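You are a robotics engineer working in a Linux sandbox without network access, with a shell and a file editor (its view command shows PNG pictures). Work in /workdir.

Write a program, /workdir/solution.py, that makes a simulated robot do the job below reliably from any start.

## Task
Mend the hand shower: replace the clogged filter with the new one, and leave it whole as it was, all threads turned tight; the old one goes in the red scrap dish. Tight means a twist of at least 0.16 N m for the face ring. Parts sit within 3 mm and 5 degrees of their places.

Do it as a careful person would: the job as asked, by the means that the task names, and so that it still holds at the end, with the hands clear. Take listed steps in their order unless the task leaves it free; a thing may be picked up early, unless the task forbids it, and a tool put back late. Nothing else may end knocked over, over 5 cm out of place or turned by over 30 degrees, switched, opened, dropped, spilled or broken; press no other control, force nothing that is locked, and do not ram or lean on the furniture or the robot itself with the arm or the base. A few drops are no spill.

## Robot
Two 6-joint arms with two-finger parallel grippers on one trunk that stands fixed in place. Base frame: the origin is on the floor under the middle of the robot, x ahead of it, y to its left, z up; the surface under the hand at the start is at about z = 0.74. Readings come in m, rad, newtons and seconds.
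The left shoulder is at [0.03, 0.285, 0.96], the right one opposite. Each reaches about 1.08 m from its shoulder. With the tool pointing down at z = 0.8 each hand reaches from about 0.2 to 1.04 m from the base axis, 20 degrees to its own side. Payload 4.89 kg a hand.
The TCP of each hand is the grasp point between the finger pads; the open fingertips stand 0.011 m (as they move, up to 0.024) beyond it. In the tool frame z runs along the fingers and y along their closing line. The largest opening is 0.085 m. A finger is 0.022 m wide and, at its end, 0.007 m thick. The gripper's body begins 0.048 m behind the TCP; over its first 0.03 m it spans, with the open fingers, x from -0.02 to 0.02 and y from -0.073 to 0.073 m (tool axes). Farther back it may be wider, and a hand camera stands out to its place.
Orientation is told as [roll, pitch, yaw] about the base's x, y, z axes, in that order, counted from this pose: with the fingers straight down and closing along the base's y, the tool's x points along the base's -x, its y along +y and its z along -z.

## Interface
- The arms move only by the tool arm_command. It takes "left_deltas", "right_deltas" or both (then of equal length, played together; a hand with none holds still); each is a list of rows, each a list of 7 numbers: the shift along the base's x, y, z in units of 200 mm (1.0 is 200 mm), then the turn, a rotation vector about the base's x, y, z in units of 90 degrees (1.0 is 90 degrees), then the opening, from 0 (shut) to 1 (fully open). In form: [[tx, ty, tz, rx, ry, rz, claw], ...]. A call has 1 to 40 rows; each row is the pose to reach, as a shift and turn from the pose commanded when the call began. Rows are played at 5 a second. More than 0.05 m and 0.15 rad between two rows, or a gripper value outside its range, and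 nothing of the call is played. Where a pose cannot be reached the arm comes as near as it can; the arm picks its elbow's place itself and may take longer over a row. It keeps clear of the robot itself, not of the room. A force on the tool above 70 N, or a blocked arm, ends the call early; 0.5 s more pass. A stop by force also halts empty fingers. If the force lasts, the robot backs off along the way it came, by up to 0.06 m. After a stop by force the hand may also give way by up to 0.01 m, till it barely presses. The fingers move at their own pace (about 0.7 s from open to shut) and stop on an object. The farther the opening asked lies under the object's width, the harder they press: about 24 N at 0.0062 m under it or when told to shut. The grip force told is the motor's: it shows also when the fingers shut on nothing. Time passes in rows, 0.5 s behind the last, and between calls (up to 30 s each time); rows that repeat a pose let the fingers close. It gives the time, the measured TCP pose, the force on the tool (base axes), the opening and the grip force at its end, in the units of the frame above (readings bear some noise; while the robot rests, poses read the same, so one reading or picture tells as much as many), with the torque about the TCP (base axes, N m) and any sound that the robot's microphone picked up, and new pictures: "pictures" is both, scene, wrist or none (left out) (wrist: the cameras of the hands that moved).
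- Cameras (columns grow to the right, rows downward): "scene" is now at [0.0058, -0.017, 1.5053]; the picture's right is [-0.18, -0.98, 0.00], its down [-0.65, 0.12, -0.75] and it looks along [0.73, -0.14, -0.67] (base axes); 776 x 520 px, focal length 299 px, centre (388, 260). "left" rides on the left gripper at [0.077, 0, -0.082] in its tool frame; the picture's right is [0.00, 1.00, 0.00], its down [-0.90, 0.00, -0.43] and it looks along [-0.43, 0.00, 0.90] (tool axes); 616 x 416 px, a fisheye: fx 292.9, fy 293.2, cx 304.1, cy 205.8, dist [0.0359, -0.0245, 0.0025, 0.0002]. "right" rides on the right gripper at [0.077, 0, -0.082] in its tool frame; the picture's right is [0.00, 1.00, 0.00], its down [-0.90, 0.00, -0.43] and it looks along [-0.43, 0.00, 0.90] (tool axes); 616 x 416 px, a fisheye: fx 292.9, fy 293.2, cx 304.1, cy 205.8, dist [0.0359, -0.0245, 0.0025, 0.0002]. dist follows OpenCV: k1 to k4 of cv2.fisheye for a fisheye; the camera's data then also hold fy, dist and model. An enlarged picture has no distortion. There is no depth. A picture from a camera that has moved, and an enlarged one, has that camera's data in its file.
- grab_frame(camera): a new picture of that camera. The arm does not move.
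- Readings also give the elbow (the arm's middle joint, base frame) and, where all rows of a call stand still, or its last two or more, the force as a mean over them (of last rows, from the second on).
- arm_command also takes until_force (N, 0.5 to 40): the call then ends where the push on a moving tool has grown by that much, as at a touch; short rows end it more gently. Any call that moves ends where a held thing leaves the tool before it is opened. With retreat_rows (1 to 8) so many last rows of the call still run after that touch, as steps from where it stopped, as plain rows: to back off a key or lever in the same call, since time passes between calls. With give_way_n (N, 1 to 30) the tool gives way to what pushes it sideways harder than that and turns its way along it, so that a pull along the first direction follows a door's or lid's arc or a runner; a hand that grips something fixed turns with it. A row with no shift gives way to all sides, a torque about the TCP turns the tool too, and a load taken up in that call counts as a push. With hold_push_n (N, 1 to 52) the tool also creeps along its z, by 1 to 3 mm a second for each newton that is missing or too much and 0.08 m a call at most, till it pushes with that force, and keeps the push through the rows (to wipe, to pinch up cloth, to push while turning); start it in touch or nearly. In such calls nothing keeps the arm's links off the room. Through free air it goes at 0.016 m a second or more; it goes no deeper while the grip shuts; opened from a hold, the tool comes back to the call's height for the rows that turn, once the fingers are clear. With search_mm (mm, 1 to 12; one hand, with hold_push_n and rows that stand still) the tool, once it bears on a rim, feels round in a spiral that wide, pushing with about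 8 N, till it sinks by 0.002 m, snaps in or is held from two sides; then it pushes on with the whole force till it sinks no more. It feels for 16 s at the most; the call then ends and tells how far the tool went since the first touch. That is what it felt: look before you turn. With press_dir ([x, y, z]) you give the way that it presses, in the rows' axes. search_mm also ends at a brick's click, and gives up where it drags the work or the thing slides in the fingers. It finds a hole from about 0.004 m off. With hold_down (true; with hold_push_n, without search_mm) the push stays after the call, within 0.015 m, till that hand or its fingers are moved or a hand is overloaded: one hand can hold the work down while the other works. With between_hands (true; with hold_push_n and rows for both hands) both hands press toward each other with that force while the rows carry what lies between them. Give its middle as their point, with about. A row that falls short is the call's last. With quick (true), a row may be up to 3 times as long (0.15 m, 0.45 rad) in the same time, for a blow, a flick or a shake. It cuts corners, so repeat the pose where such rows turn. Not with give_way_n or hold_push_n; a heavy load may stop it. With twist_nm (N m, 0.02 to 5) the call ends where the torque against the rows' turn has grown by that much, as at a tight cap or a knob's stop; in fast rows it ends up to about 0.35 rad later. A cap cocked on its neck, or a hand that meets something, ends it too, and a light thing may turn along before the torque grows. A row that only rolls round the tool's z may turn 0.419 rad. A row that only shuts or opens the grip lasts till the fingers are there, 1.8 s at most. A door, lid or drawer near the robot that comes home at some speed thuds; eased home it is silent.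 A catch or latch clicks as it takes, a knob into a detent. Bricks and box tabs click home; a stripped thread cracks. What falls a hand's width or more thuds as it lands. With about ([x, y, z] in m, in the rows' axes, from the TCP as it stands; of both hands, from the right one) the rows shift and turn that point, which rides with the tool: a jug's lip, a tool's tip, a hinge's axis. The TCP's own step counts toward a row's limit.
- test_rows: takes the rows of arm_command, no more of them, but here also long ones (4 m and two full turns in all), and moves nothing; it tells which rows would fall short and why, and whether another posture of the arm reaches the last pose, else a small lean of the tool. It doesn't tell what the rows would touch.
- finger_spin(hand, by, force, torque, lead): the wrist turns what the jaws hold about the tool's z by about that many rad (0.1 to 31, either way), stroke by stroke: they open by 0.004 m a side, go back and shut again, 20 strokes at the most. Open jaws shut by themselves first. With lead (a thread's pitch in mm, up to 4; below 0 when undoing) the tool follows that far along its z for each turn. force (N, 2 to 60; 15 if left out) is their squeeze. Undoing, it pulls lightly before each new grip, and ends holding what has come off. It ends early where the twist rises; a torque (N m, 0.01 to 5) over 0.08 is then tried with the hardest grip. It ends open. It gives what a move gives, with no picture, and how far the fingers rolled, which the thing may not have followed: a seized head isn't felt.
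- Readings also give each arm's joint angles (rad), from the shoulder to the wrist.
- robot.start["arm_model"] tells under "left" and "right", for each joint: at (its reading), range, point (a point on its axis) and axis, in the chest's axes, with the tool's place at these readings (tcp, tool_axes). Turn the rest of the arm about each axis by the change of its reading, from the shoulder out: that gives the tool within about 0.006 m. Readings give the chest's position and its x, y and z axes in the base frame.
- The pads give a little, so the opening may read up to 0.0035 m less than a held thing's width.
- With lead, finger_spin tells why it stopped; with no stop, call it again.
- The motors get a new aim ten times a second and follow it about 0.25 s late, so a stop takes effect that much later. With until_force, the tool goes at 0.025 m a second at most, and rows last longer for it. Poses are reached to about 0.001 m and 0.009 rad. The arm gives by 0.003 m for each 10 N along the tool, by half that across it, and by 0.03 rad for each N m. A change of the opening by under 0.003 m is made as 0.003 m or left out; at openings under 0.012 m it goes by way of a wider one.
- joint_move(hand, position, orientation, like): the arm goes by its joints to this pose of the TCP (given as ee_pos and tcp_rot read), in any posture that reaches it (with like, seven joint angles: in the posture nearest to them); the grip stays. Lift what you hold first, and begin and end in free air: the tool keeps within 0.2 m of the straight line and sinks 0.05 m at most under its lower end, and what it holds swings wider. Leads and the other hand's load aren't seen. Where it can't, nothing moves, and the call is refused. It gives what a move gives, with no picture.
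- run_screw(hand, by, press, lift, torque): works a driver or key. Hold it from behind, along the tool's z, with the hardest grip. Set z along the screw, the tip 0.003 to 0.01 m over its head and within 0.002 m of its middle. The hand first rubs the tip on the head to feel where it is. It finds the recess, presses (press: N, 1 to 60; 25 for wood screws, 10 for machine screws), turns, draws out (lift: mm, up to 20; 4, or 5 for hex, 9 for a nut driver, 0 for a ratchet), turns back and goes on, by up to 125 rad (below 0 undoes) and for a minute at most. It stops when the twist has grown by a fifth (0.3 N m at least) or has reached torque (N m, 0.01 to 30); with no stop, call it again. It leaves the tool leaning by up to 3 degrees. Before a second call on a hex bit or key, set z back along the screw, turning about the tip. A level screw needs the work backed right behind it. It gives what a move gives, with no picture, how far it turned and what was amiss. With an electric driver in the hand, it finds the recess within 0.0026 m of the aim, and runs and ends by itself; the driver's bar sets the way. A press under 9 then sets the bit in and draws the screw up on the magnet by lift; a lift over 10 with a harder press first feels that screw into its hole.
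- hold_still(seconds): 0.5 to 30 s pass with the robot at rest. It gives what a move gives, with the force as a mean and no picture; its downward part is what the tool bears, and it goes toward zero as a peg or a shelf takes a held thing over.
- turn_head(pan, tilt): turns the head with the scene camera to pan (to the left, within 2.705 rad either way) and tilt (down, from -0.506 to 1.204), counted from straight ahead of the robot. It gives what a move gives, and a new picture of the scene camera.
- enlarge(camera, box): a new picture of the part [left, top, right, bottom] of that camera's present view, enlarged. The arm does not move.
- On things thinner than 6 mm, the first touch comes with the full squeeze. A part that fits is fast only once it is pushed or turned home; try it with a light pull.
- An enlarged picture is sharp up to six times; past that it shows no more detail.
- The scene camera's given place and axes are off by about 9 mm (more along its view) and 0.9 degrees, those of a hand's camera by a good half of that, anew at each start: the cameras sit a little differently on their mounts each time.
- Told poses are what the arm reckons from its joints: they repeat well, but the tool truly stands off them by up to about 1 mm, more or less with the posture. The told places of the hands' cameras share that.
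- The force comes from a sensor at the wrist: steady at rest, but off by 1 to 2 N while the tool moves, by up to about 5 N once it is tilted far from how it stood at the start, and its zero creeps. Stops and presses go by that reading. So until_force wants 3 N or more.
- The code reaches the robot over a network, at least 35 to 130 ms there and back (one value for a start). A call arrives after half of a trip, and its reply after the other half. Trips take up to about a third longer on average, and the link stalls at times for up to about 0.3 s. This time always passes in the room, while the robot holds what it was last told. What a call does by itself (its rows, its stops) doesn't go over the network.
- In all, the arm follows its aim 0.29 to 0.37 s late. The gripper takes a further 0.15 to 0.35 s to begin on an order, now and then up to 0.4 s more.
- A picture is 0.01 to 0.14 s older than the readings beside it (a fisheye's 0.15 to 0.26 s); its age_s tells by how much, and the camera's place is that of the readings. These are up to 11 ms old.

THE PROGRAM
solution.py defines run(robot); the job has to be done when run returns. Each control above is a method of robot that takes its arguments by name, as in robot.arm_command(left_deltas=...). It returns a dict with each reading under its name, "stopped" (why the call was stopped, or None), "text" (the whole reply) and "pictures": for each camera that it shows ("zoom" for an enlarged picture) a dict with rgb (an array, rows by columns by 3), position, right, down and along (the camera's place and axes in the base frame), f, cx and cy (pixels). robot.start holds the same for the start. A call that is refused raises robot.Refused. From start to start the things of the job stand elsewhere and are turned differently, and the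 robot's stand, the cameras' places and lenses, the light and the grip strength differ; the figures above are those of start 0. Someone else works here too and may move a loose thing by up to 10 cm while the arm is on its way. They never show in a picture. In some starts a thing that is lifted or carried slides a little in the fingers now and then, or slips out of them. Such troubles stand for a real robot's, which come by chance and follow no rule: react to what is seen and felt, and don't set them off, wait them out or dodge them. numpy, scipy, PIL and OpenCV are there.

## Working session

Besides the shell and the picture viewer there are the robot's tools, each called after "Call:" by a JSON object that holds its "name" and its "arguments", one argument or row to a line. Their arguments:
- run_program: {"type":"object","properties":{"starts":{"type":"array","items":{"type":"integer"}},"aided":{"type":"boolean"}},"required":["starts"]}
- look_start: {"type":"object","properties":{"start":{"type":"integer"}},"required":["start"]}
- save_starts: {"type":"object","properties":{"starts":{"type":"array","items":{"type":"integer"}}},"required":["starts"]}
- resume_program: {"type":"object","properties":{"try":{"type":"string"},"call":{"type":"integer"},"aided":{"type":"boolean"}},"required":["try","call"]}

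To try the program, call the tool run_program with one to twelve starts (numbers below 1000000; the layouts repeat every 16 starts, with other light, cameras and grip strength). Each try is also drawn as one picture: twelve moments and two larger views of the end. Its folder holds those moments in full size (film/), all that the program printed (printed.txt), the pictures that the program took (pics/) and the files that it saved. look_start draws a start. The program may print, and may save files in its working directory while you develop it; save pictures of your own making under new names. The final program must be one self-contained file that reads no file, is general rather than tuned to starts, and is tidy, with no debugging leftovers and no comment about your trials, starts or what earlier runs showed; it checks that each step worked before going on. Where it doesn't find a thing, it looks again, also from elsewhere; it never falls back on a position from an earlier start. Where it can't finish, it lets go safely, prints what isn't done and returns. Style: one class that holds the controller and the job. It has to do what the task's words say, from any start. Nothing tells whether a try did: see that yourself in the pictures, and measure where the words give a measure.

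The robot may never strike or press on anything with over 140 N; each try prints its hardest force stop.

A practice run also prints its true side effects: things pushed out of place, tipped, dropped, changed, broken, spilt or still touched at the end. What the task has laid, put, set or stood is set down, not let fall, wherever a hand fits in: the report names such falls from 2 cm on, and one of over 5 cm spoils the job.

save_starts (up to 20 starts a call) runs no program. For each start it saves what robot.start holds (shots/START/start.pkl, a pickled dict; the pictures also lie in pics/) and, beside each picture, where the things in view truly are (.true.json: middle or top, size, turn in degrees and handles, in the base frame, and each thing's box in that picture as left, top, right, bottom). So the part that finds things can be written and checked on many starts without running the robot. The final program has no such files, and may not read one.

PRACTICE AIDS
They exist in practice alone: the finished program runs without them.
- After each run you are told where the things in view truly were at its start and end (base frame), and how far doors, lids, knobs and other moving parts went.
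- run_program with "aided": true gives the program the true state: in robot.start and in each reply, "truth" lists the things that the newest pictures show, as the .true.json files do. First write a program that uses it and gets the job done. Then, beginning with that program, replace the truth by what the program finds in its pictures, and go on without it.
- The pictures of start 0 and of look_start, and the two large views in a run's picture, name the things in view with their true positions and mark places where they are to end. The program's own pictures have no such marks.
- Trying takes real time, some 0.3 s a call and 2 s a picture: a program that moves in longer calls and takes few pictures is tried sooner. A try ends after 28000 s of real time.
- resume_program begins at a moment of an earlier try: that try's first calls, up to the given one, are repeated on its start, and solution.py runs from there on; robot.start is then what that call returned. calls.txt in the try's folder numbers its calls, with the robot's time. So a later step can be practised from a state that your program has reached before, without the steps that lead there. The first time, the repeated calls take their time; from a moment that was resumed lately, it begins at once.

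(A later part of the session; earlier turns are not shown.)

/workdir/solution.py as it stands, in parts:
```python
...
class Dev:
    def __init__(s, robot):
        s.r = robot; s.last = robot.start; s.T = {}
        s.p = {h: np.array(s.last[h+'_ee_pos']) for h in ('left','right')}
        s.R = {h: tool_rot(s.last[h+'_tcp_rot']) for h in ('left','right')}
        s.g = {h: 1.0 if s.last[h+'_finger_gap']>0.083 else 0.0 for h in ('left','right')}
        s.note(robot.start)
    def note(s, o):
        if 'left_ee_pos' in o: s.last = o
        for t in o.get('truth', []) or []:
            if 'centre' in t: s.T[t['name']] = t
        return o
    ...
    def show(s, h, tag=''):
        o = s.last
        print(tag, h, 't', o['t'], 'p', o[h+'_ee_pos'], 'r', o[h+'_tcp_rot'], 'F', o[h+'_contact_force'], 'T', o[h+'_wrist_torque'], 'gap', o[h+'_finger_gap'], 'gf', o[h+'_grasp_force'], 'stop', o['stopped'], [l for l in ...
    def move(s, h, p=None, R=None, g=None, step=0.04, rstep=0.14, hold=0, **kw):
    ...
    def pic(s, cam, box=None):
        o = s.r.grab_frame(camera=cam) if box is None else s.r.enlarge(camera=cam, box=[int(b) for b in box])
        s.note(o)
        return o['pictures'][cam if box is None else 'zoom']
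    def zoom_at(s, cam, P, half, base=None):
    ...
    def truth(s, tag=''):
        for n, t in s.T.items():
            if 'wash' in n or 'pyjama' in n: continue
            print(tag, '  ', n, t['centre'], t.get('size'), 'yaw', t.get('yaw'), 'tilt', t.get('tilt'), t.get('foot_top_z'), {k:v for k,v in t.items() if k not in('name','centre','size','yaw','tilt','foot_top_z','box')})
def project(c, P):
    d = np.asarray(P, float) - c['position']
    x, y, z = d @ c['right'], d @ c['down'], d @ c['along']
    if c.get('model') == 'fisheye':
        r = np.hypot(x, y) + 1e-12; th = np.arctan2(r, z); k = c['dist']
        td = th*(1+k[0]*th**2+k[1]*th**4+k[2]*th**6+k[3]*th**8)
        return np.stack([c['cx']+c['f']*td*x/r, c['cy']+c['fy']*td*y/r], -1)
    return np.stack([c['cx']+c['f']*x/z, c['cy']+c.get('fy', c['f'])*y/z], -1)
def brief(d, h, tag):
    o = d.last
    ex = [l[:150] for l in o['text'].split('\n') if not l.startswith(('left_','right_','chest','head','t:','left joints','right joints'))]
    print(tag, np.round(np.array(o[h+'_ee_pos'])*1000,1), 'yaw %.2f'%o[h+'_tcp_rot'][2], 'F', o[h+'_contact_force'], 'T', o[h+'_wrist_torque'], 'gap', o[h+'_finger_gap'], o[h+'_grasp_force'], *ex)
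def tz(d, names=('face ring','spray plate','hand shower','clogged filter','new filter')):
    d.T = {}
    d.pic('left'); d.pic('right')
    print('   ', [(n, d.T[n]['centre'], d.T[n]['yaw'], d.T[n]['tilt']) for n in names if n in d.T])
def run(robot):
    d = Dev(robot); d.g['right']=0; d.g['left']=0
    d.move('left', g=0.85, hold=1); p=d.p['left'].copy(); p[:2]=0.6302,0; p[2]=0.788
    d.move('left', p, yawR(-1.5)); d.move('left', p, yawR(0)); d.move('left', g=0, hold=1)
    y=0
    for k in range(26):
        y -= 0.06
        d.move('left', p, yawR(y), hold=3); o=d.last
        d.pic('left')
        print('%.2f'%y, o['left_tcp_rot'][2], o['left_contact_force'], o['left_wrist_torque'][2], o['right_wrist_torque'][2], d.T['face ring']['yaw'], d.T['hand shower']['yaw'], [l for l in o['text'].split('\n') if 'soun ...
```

View /workdir/pics/a.png

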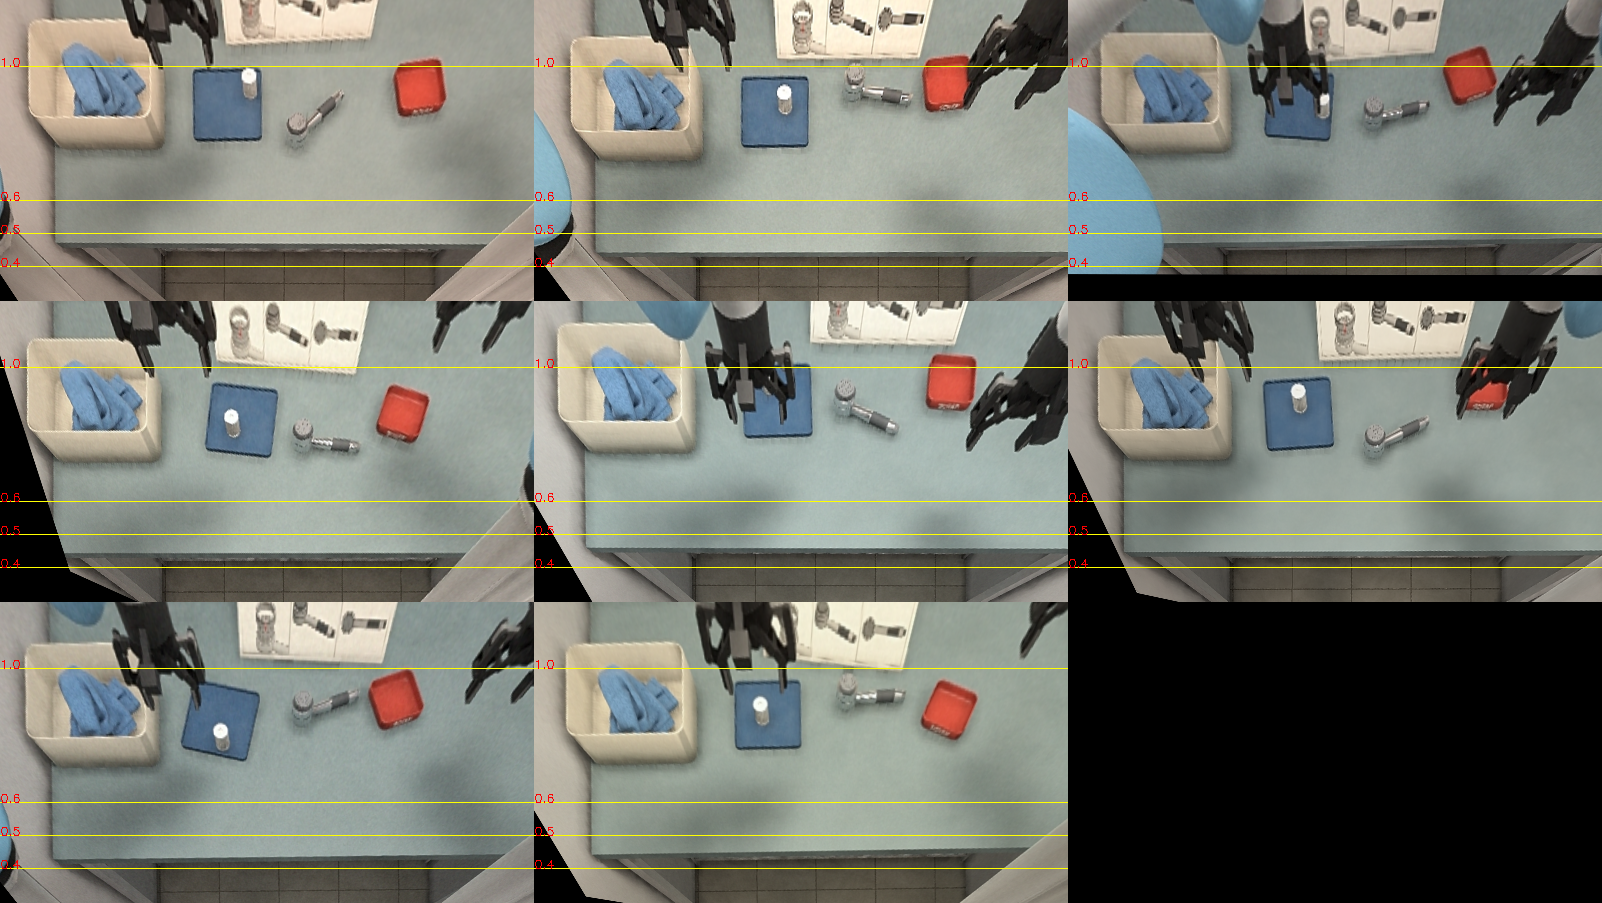

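```bash
cd /workdir; cat > dev/aided.py <<'E'
import numpy as np, pickle
from scipy.spatial.transform import Rotation as Rot
np.set_printoptions(precision=4, suppress=True, linewidth=160)
DOWN = np.diag([-1.0, 1.0, -1.0]); OPEN=0.085; TABLE=0.74
BASE={'left':np.array([0.06,0.42]),'right':np.array([0.06,-0.42])}
def axes(pose): return Rot.from_euler('xyz', pose[3:]).as_matrix() @ DOWN
def project(c, P):
    d = np.asarray(P, float) - c['position']
    x, y, z = d @ c['right'], d @ c['down'], d @ c['along']
    if c.get('model') == 'fisheye':
        r = np.hypot(x, y) + 1e-12; th = np.arctan2(r, z); k = c['dist']
        td = th*(1+k[0]*th**2+k[1]*th**4+k[2]*th**6+k[3]*th**8)
        return np.stack([c['cx']+c['f']*td*x/r, c['cy']+c['fy']*td*y/r], -1)
    return np.stack([c['cx']+c['f']*x/z, c['cy']+c['f']*y/z], -1)
def tip(g): return np.interp(g,[0,0.024,0.04,0.047,0.059,0.067,0.085],[0.0235,0.0235,0.0222,0.0209,0.0185,0.0166,0.0103])
class Lost(Exception): pass
class Job:
    def __init__(s, robot):
        s.robot=robot; s.now=robot.start; s.T={}; s.shots=[]
        s.aim={h:s.pose(h) for h in BASE}; s.gap={h:OPEN for h in BASE}
        s.mount={}
        for h in BASE:
            c=robot.start['pictures'][h]; R=axes(s.aim[h])
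            s.mount[h]=dict(c, position=R.T@(c['position']-s.aim[h][:3]), **{k:R.T@c[k] for k in ('right','down','along')})
        s.note(robot.start)
    def note(s,o):
        if 'left_ee_pos' in o: s.now=o
        for t in o.get('truth') or []:
            if 'centre' in t: s.T[t['name']]=t
        for l in o['text'].split('\n'):
            if not l.startswith(('left_','right_','chest','head','t:','left joints','right joints')) and 'changed by as much' not in l and 'torque grew' not in l and o is not s.robot.start and l.strip() and not o.get('pictures'): print('  !',o.get('t'),l[:200])
        return o
    def pose(s,h): return np.r_[s.now[h+'_ee_pos'], s.now[h+'_tcp_rot']]
    def force(s,h): return np.array(s.now[h+'_contact_force'])
    def move(s,h,at=None,z=None,yaw=None,pitch=None,roll=None,gap=None,step=0.04,turn=0.14,rest=0,**kw):
        a=s.aim[h]; b=a.copy()
        if at is not None: b[:len(at)]=at
        for i,v in ((2,z),(3,roll),(4,pitch),(5,yaw)):
            if v is not None: b[i]=v
        if gap is not None: s.gap[h]=gap
        n=max(1,int(np.ceil(max(np.linalg.norm(b[:3]-a[:3])/step,np.abs(b[3:]-a[3:]).sum()/turn))))
        path=[a+(b-a)*k/n for k in range(1,n+1)]+[b]*rest
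        while path:
            a=s.aim[h]; m=len([q for q in path[:40] if abs(q[5]-a[5])<3.0]); part,path=path[:m],path[m:]
            rows=[[*map(float,(q[:3]-a[:3])/0.2),*map(float,Rot.from_matrix(axes(q)@axes(a).T).as_rotvec()/(np.pi/2)),float(s.gap[h]/OPEN)] for q in part]
            o=s.note(s.robot.arm_command(**{h+'_deltas':rows},**kw)); s.aim[h]=part[-1].copy()
            if o['stopped']:
                q=s.pose(h); q[5]=a[5]+(q[5]-a[5]+np.pi)%(2*np.pi)-np.pi
                if 'line' in o['stopped']:
                    d=b-a; q=a+d*np.clip((q-a)[:3]@d[:3]/max(d[:3]@d[:3],1e-12),0,1)
                s.aim[h]=q; return o['stopped']
        return None
    def zoom(s,h,P,rad,tag):
        q=s.pose(h); l=axes(q).T@(np.array(P)-q[:3]); c=s.mount[h]; u=project(c,l)
        half=np.clip(c['f']*rad/np.linalg.norm(l-c['position']),40,205)
        x=np.clip(u[0],half,616-half); y=np.clip(u[1],half,416-half)
        o=s.note(s.robot.enlarge(camera=h,box=[int(x-half),int(y-half),int(x+half),int(y+half)]))
        s.keep(o['pictures']['zoom'],tag,h)
    def raw(s,cam,tag):
        o=s.note(s.robot.grab_frame(camera=cam)); s.keep(o['pictures'][cam],tag,cam); return o['pictures'][cam]
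    def keep(s,c,tag,h):
        s.shots.append(dict(tag=tag,cam=h,view=c,truth={k:dict(v) for k,v in s.T.items()},pose=s.pose(h) if h in BASE else None,gap=s.now.get(h+'_finger_gap')))
    def top(s,n):
        t=s.T[n]; return np.array([*t['centre'][:2],t['foot_top_z'][1]])
    def tr(s,n): t=s.T[n]; return '%s %s y%s t%s'%(n,t['centre'],t['yaw'],t['tilt'])
    def lean(s,h,p):
        return float(np.arcsin(np.clip((np.linalg.norm(p[:2]-BASE[h])-0.885)/0.2,0,0.7)))
    def grasp(s,h,n,width,depth,yaw,pitch=0.0):
        for k in range(4):
            P=s.top(n); p=P+[0,0,-depth]; p=p-axes([0,0,0,0,pitch,yaw])[:,2]*tip(width)+[0,0,0.011*abs(np.sin(pitch))]
            s.move(h,z=max(s.aim[h][2],0.83))
            s.move(h,p[:2],z=max(p[2]+0.045,0.83),yaw=yaw,pitch=pitch,roll=0,gap=min(OPEN,width+0.02),rest=2)
            s.raw(h,'wide '+n); s.zoom(h,P,0.06,'hover '+n)
            if np.linalg.norm(s.top(n)-P)>0.004: print('  MOVED',n,P,s.top(n),s.now['t']); continue
            r=s.move(h,p,step=0.01,rest=1,until_force=8)
            s.zoom(h,P,0.04,'around '+n)
            if r or np.linalg.norm(s.top(n)-P)>0.004: print('  LATE',n,r,P,s.top(n)); continue
            s.move(h,gap=0,rest=1); return
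        raise Lost(n)
    def held(s,h,n,tag):
        q=s.pose(h); s.zoom(h,q[:3]+axes(q)[:,2]*0.008,0.04,'held '+n)
        print('  ',tag,s.tr(n),'rel',np.round((np.array(s.T[n]['centre'])-q[:3])*1000,1),'gap',s.now[h+'_finger_gap'],'t',s.now['t'])
        if s.now[h+'_finger_gap']<0.01: s.raw(h,'lost '+n); s.raw('scene','lost '+n); print(s.tr(n)); raise Lost(n)
    def put(s,h,n,xy,floor,width):
        s.move(h,xy,rest=1); s.held(h,n,'carried')
        zb=s.T[n]['foot_top_z'][0]; z=s.aim[h][2]-(zb-floor)
        s.move(h,z=z+0.008); s.move(h,z=z-0.008,step=0.002,until_force=4)
        s.move(h,gap=min(OPEN,width+0.016)); s.move(h,z=max(0.83,z+0.04))
    def carry_shower(s,H2,a2):
        for k in range(3):
            H=s.top('spray plate'); a=np.radians(s.T['hand shower']['yaw']); h=np.array([np.cos(a),np.sin(a),0])
            G=H+0.097*h; G[2]=0.7655
            s.move('right',z=max(s.aim['right'][2],0.88))
            s.move('right',(H+0.05*h)[:2],z=0.88,yaw=a,pitch=0,roll=0,gap=OPEN,rest=2)
            s.raw('right','wide shower'); s.zoom('right',H+0.07*h-[0,0,0.02],0.12,'hover shower')
            if np.linalg.norm(s.top('spray plate')-H)>0.004: print('  MOVED shower',H,s.top('spray plate'),s.now['t']); continue
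            s.move('right',G[:2],z=0.81,gap=0.055,rest=1)
            r=s.move('right',G,step=0.01,until_force=8); s.raw('right','around shower')
            if r or np.linalg.norm(s.top('spray plate')-H)>0.004: print('  LATE shower',H,s.top('spray plate'),r); continue
            break
        s.move('right',gap=0,rest=1); s.move('right',z=G[2]+0.03,step=0.01)
        s.move('right',H2[:2]+0.097*np.array([np.cos(a2),np.sin(a2)]),yaw=a2,step=0.025,rest=1)
        s.raw('right','held shower'); print('   carried',s.tr('hand shower'),s.now['right_finger_gap'],s.now['right_grasp_force'])
        s.move('right',z=G[2]+0.008); s.move('right',z=G[2]-0.004,step=0.002,until_force=5)
        s.move('right',gap=0.055); s.move('right',z=0.82)
        return H,a
    def hold(s,g,th):
        H=s.top('spray plate') if s.head is None else s.head; a=np.radians(s.T['hand shower']['yaw'])
        G=H+g*np.array([np.cos(a),np.sin(a),0]); G[2]=TABLE+0.002+0.0235*np.cos(th)+0.011*np.sin(th)
        s.move('right',gap=0.05); s.move('right',z=max(s.aim['right'][2],G[2]+0.03))
        s.move('right',G[:2],z=G[2]+0.03,yaw=a,pitch=th); r=s.move('right',G,step=0.01,until_force=8)
        s.move('right',gap=0,rest=1); print('   hold',r,s.now['right_finger_gap'],s.pose('right'))
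    def run(s):
        L='left'; s.head=None; Y=-np.pi/2
        s.move(L,[0.55,0.32,1.05]); s.move('right',[0.55,-0.5,1.05])
        c=s.note(s.robot.turn_head(pan=-0.1,tilt=0.75))['pictures']['scene']; s.keep(c,'scene','scene')
        for P in ([0.85,0.1,0.76],[0.85,-0.2,0.76]):
            u=project(c,P); s.keep(s.note(s.robot.enlarge(camera='scene',box=[int(u[0]-75),int(u[1]-50),int(u[0]+75),int(u[1]+50)]))['pictures']['zoom'],'scenezoom','scene')
        W=np.array([0.63,-0.05])
        H0,a0=s.carry_shower(W,Y)
        s.hold(0.125,0.8)
        H=s.top('spray plate')
        for dx,dy,z,yaw in ((0,0,0.90,0),(0,0,0.84,-0.0),(0,0.0,0.84,-np.pi),(0.04,0.03,0.87,-2.3),(-0.04,0.03,0.85,-0.8),(0,0,0.84,Y)):
            s.move(L,H[:2]+[dx,dy],z=z,yaw=yaw,rest=3); s.zoom(L,H,0.045,'calib')
        s.head=H; xy=H[:2]
        z=0.7675+tip(0.059); s.move(L,xy,z=z+0.02,yaw=-3.05,gap=0.075); s.move(L,z=z,step=0.01)
        for k in range(10):
            s.move(L,gap=0); 
            if k==0:
                s.move(L,yaw=-3.0,rest=2); print('   break',s.now['left_wrist_torque'][2],s.now['left_grasp_force'])
            s.move(L,z=z+0.0016,yaw=-0.1,rest=2); z+=0.0012*2.95/np.pi; f0=s.force(L)[2]
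            if k>=4:
                s.move(L,z=z+0.003,rest=2); f=s.force(L)[2]; 
                if f>-2 and s.pose(L)[2]>z+0.002: break
                s.move(L,z=z)
            s.move(L,gap=0.07); s.move(L,z=z,yaw=-3.05)
        print('   free after',k+1)
        s.move(L,yaw=Y); s.move(L,z=z+0.028,step=0.005,rest=1); s.held(L,'face ring','lifted')
        s.put(L,'face ring',W+[0.0,0.09],TABLE,0.059)
        s.grasp(L,'spray plate',0.046,0.011,Y); s.move(L,z=s.aim[L][2]+0.022,step=0.005,rest=1); s.held(L,'spray plate','lifted')
        s.put(L,'spray plate',W+[0.0,0.18],TABLE,0.046)
        s.move(L,z=0.86); s.hold(0.065,1.05)
        s.grasp(L,'clogged filter',0.04,0.0105,Y)
        z=s.aim[L][2]; out=[]
        for k in range(1,16):
            s.move(L,z=z+0.002*k,rest=2); out.append('%.1f:%.1f'%((s.pose(L)[2]-z)*1000,s.force(L)[2]))
            if k>2 and s.force(L)[2]>-2: break
        print('   pull',*out)
        s.move(L,z=z+0.036,step=0.005,rest=1); s.held(L,'clogged filter','lifted'); print('  ',s.tr('hand shower'))
        s.put(L,'clogged filter',W+[-0.09,0.05],TABLE,0.04)
        s.hold(0.125,0.8)
        s.move(L,xy,z=0.83,rest=2); s.zoom(L,[*xy,0.776],0.05,'cup'); s.move(L,yaw=0,rest=2); s.zoom(L,[*xy,0.776],0.05,'cup')
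        t=s.T['hand shower']; a=np.radians(t['yaw']); xy=np.array(t['centre'][:2])-0.072*np.array([np.cos(a),np.sin(a)])
        F=s.top('new filter'); d=F[:2]-BASE[L]; 
        s.grasp(L,'new filter',0.04,0.0105,np.arctan2(d[1],d[0]),-s.lean(L,F)); s.move(L,z=s.aim[L][2]+0.015,step=0.005,rest=1); s.held(L,'new filter','lifted')
        if s.aim[L][4]!=0:
            s.put(L,'new filter',W+[0.0,0.28],TABLE,0.04); s.grasp(L,'new filter',0.04,0.0105,Y)
        def seat(n,zb,above,f):
            s.move(L,z=s.aim[L][2]+above+0.006-s.T[n]['foot_top_z'][0]); s.move(L,xy,yaw=Y,rest=2); s.held(L,n,'over')
            z=s.aim[L][2]-(s.T[n]['foot_top_z'][0]-zb)
            s.move(L,s.aim[L][:2]+xy-np.array(s.T[n]['centre'][:2]),rest=1)
            s.move(L,z=z-0.004,step=0.002,until_force=f); print('   seat',n,'%.1f'%((s.pose(L)[2]-z)*1000)); return z
        z=seat('new filter',0.748,0.776,4); out=[]
        for k in range(16):
            s.move(L,z=s.aim[L][2]-0.003,step=0.001,rest=2); out.append('%.1f:%.1f'%((s.pose(L)[2]-z)*1000,s.force(L)[2]))
            if s.force(L)[2]>40 or (s.force(L)[2]>20 and s.pose(L)[2]<z+0.001): break
        print('   push',*out)
        s.move(L,z=s.pose(L)[2],step=0.002); s.move(L,gap=0.056); s.move(L,z=0.845,rest=2); s.zoom(L,[*xy,0.788],0.05,'seated new filter'); print('  ',s.tr('new filter'))
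        s.grasp(L,'spray plate',0.046,0.011,Y); seat('spray plate',0.776,0.789,4); s.move(L,gap=0.062); s.move(L,z=0.845,rest=2); s.zoom(L,[*xy,0.79],0.05,'seated spray plate'); print('  ',s.tr('spray plate'))
        s.grasp(L,'face ring',0.059,0.0135,Y); seat('face ring',0.7735,0.793,4)
        z=s.aim[L][2]; y0=Y; tot=0
        for k in range(10):
            z-=0.0012*(y0+3.05)/np.pi
            r=s.move(L,z=z-0.001,yaw=-3.05,turn=0.1,twist_nm=0.12); tot+=y0-s.aim[L][5]
            if r: break
            y0=-0.1; s.move(L,gap=0.07); s.move(L,xy,z=z,yaw=y0); s.move(L,gap=0)
        out=[]
        for k in range(25):
            s.move(L,yaw=s.aim[L][5]-0.04,rest=2) if s.aim[L][5]>-3.3 else (s.move(L,gap=0.07),s.move(L,yaw=-1.0),s.move(L,gap=0))
            out.append(s.now['left_wrist_torque'][2])
            if out[-1]>0.42: break
        print('   screwed',round(tot,2),out)
        s.move(L,gap=0.075); s.move(L,z=0.845); s.move(L,yaw=Y,rest=2); s.zoom(L,[*xy,0.79],0.05,'closed'); print('  ',s.tr('face ring'),s.tr('hand shower'))
        s.move(L,[0.55,0.32,1.0])
        s.move('right',gap=0.055); s.move('right',z=0.84)
        s.carry_shower(H0,a0)
        s.move('right',z=0.88)
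        s.grasp('right','clogged filter',0.04,0.02,0.3); s.move('right',z=s.aim['right'][2]+0.06,rest=1); s.held('right','clogged filter','lifted')
        D=np.array(s.T['red scrap dish']['centre']); s.move('right',[0.65,-0.4]); s.move('right',D[:2]-[0.1,0],rest=2); s.raw('right','dish'); D2=np.array(s.T['red scrap dish']['centre'])
        if np.linalg.norm(D-D2)>0.004: print('  MOVED dish',D,D2)
        s.put('right','clogged filter',D2[:2]-[0.015,0],0.744,0.04); s.move('right',z=0.9,rest=2); s.raw('right','end')
def run(robot):
    j=Job(robot)
    try: j.run()
    except Lost as e: print('LOST',e)
    finally:
        import cv2
        for sh in j.shots:
            v=dict(sh['view']); v['rgb']=cv2.imencode('.png',v['rgb'])[1]; sh['view']=v
        pickle.dump(j.shots,open('shots.pkl','wb'))
E
cp dev/aided.py solution.py
```

```text
(no output)
```

Call:
{"name": "run_program", "arguments": {
  "starts": [1],
  "aided": true
}}

```text
start 1: the program ran to its end; ended at 461 s after 255 calls; force stops 0; side effects: none; picture: runs/015_start1/film.png
truly, at the start (base frame, m): hand shower middle [0.9, -0.205, 0.758], turned -101.0 degrees; new filter middle [0.867, 0.064, 0.765], turned 23.0 degrees; spray plate middle [0.914, -0.135, 0.784], turned -101.0 degrees; face ring middle [0.914, -0.135, 0.775], turned -101.0 degrees; red scrap dish top [0.923, -0.407, 0.744], turned -84.0 degrees; spares tray middle [0.855, 0.095, 0.745], turned -90.0 degrees; wash tub middle [0.84, 0.47, 0.785], turned -90.0 degrees; blue pyjama top middle [0.843, 0.479, 0.776], its own corners (two of the hem, then the upper outer ends) [[0.764, 0.475, 0.745], [0.836, 0.483, 0.745], [0.892, 0.381, 0.745], [0.788, 0.556, 0.745]], the middle of its top edge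 [0.927, 0.456, 0.749], 20% lying open
truly, at the end (base frame, m): hand shower middle [0.901, -0.206, 0.758], turned -101.0 degrees; spray plate middle [0.915, -0.135, 0.784], turned -91.0 degrees; face ring middle [0.915, -0.136, 0.775], turned -84.0 degrees; clogged filter middle [0.909, -0.408, 0.764], turned -90.0 degrees; red scrap dish top [0.923, -0.407, 0.744], turned -84.0 degrees; red scrap dish middle [0.923, -0.407, 0.752], turned -84.0 degrees; shower leaflet middle [1.108, -0.122, 0.873], turned -90.0 degrees; blue pyjama top middle [0.843, 0.479, 0.776], its own corners (two of the hem, then the upper outer ends) [[0.764, 0.475, 0.745], [0.836, 0.483, 0.745], [0.892, 0.381, 0.745], [0.788, 0.556, 0.745]], the middle of its top edge [0.927, 0.456, 0.749], 20% lying open; wash tub middle [0.84, 0.47, 0.785], turned -90.0 degrees
   carried hand shower [0.63, -0.122, 0.788] y-90.0 t0 0.0243 32.6
   hold None 0.0243 [ 0.6298 -0.1755  0.7663 -0.003   0.801  -1.572 ]
   break -0.26 32.6
   free after 7
   lifted face ring [0.63, -0.05, 0.811] y-71.0 t0 rel [  0.1  -0.2 -10.3] gap 0.0585 t 160.7
   carried face ring [0.63, 0.04, 0.811] y-71.0 t0 rel [  0.3  -0.2 -10.5] gap 0.0585 t 162.3
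   lifted spray plate [0.63, -0.05, 0.806] y-90.0 t0 rel [  0.7   0.2 -18.9] gap 0.0459 t 177.4
   carried spray plate [0.63, 0.131, 0.806] y-90.0 t0 rel [  0.3   1.1 -18.4] gap 0.0459 t 179.3
   hold None 0.0225 [ 0.6301 -0.1156  0.7649 -0.002   1.031  -1.573 ]
   pull 2.1:-0.7 4.0:-0.8 6.1:-1.1
   lifted clogged filter [0.63, -0.05, 0.803] y-90.0 t0 rel [  0.7   0.1 -32.5] gap 0.0399 t 205.9
   hand shower [0.63, -0.122, 0.758] y-90.0 t0
   carried clogged filter [0.54, 0.0, 0.803] y-90.0 t0 rel [  0.2   0.2 -32.5] gap 0.0399 t 207.5
   hold None 0.0243 [ 0.63   -0.1759  0.7679  0.004   0.785  -1.569 ]
   lifted new filter [0.867, 0.064, 0.78] y23.0 t0 rel [  0.3   0.  -31.9] gap 0.0399 t 237.0
   over new filter [0.63, -0.05, 0.802] y-43.0 t0 rel [  0.5   0.3 -31.6] gap 0.0399 t 240.8
   seat new filter -0.6
   push -0.6:6.4 -0.6:12.7 -0.7:18.4 -0.7:24.0
   new filter [0.63, -0.05, 0.768] y-43.0 t0
   over spray plate [0.63, -0.05, 0.803] y-90.0 t0 rel [  0.2   0.4 -19. ] gap 0.0459 t 270.8
   seat spray plate 0.5
   spray plate [0.63, -0.05, 0.785] y-90.0 t0
   over face ring [0.63, -0.05, 0.807] y-72.0 t0 rel [  0.6  -0.2 -13.7] gap 0.0585 t 289.1
   seat face ring -0.1
   screwed 18.51 [0.18, 0.19, 0.24, 0.22, 0.27, 0.28, 0.24, 0.31, 0.53]
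   face ring [0.63, -0.05, 0.775] y-72.0 t0 hand shower [0.63, -0.122, 0.758] y-90.0 t0
   carried hand shower [0.9, -0.206, 0.787] y-102.0 t0 0.0243 33.3
   lifted clogged filter [0.541, -0.002, 0.82] y-90.0 t0 rel [  1.1  -0.3 -21.8] gap 0.0396 t 447.4
   carried clogged filter [0.909, -0.408, 0.819] y-90.0 t0 rel [  1.1   0.1 -22.4] gap 0.0396 t 454.0
```

```bash
cd /workdir; R=$(ls -d runs/* | tail -1); ls $R; head -14 $R/printed.txt | cut -c1-220
```

```text
calls.txt
film
film.png
pics
printed.txt
shots.pkl
solution.py
   carried hand shower [0.63, -0.122, 0.788] y-90.0 t0 0.0243 32.6
   hold None 0.0243 [ 0.6298 -0.1755  0.7663 -0.003   0.801  -1.572 ]
   break -0.26 32.6
   free after 7
   lifted face ring [0.63, -0.05, 0.811] y-71.0 t0 rel [  0.1  -0.2 -10.3] gap 0.0585 t 160.7
   carried face ring [0.63, 0.04, 0.811] y-71.0 t0 rel [  0.3  -0.2 -10.5] gap 0.0585 t 162.3
   lifted spray plate [0.63, -0.05, 0.806] y-90.0 t0 rel [  0.7   0.2 -18.9] gap 0.0459 t 177.4
   carried spray plate [0.63, 0.131, 0.806] y-90.0 t0 rel [  0.3   1.1 -18.4] gap 0.0459 t 179.3
   hold None 0.0225 [ 0.6301 -0.1156  0.7649 -0.002   1.031  -1.573 ]
   pull 2.1:-0.7 4.0:-0.8 6.1:-1.1
   lifted clogged filter [0.63, -0.05, 0.803] y-90.0 t0 rel [  0.7   0.1 -32.5] gap 0.0399 t 205.9
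   hand shower [0.63, -0.122, 0.758] y-90.0 t0
   carried clogged filter [0.54, 0.0, 0.803] y-90.0 t0 rel [  0.2   0.2 -32.5] gap 0.0399 t 207.5
   hold None 0.0243 [ 0.63   -0.1759  0.7679  0.004   0.785  -1.569 ]
```

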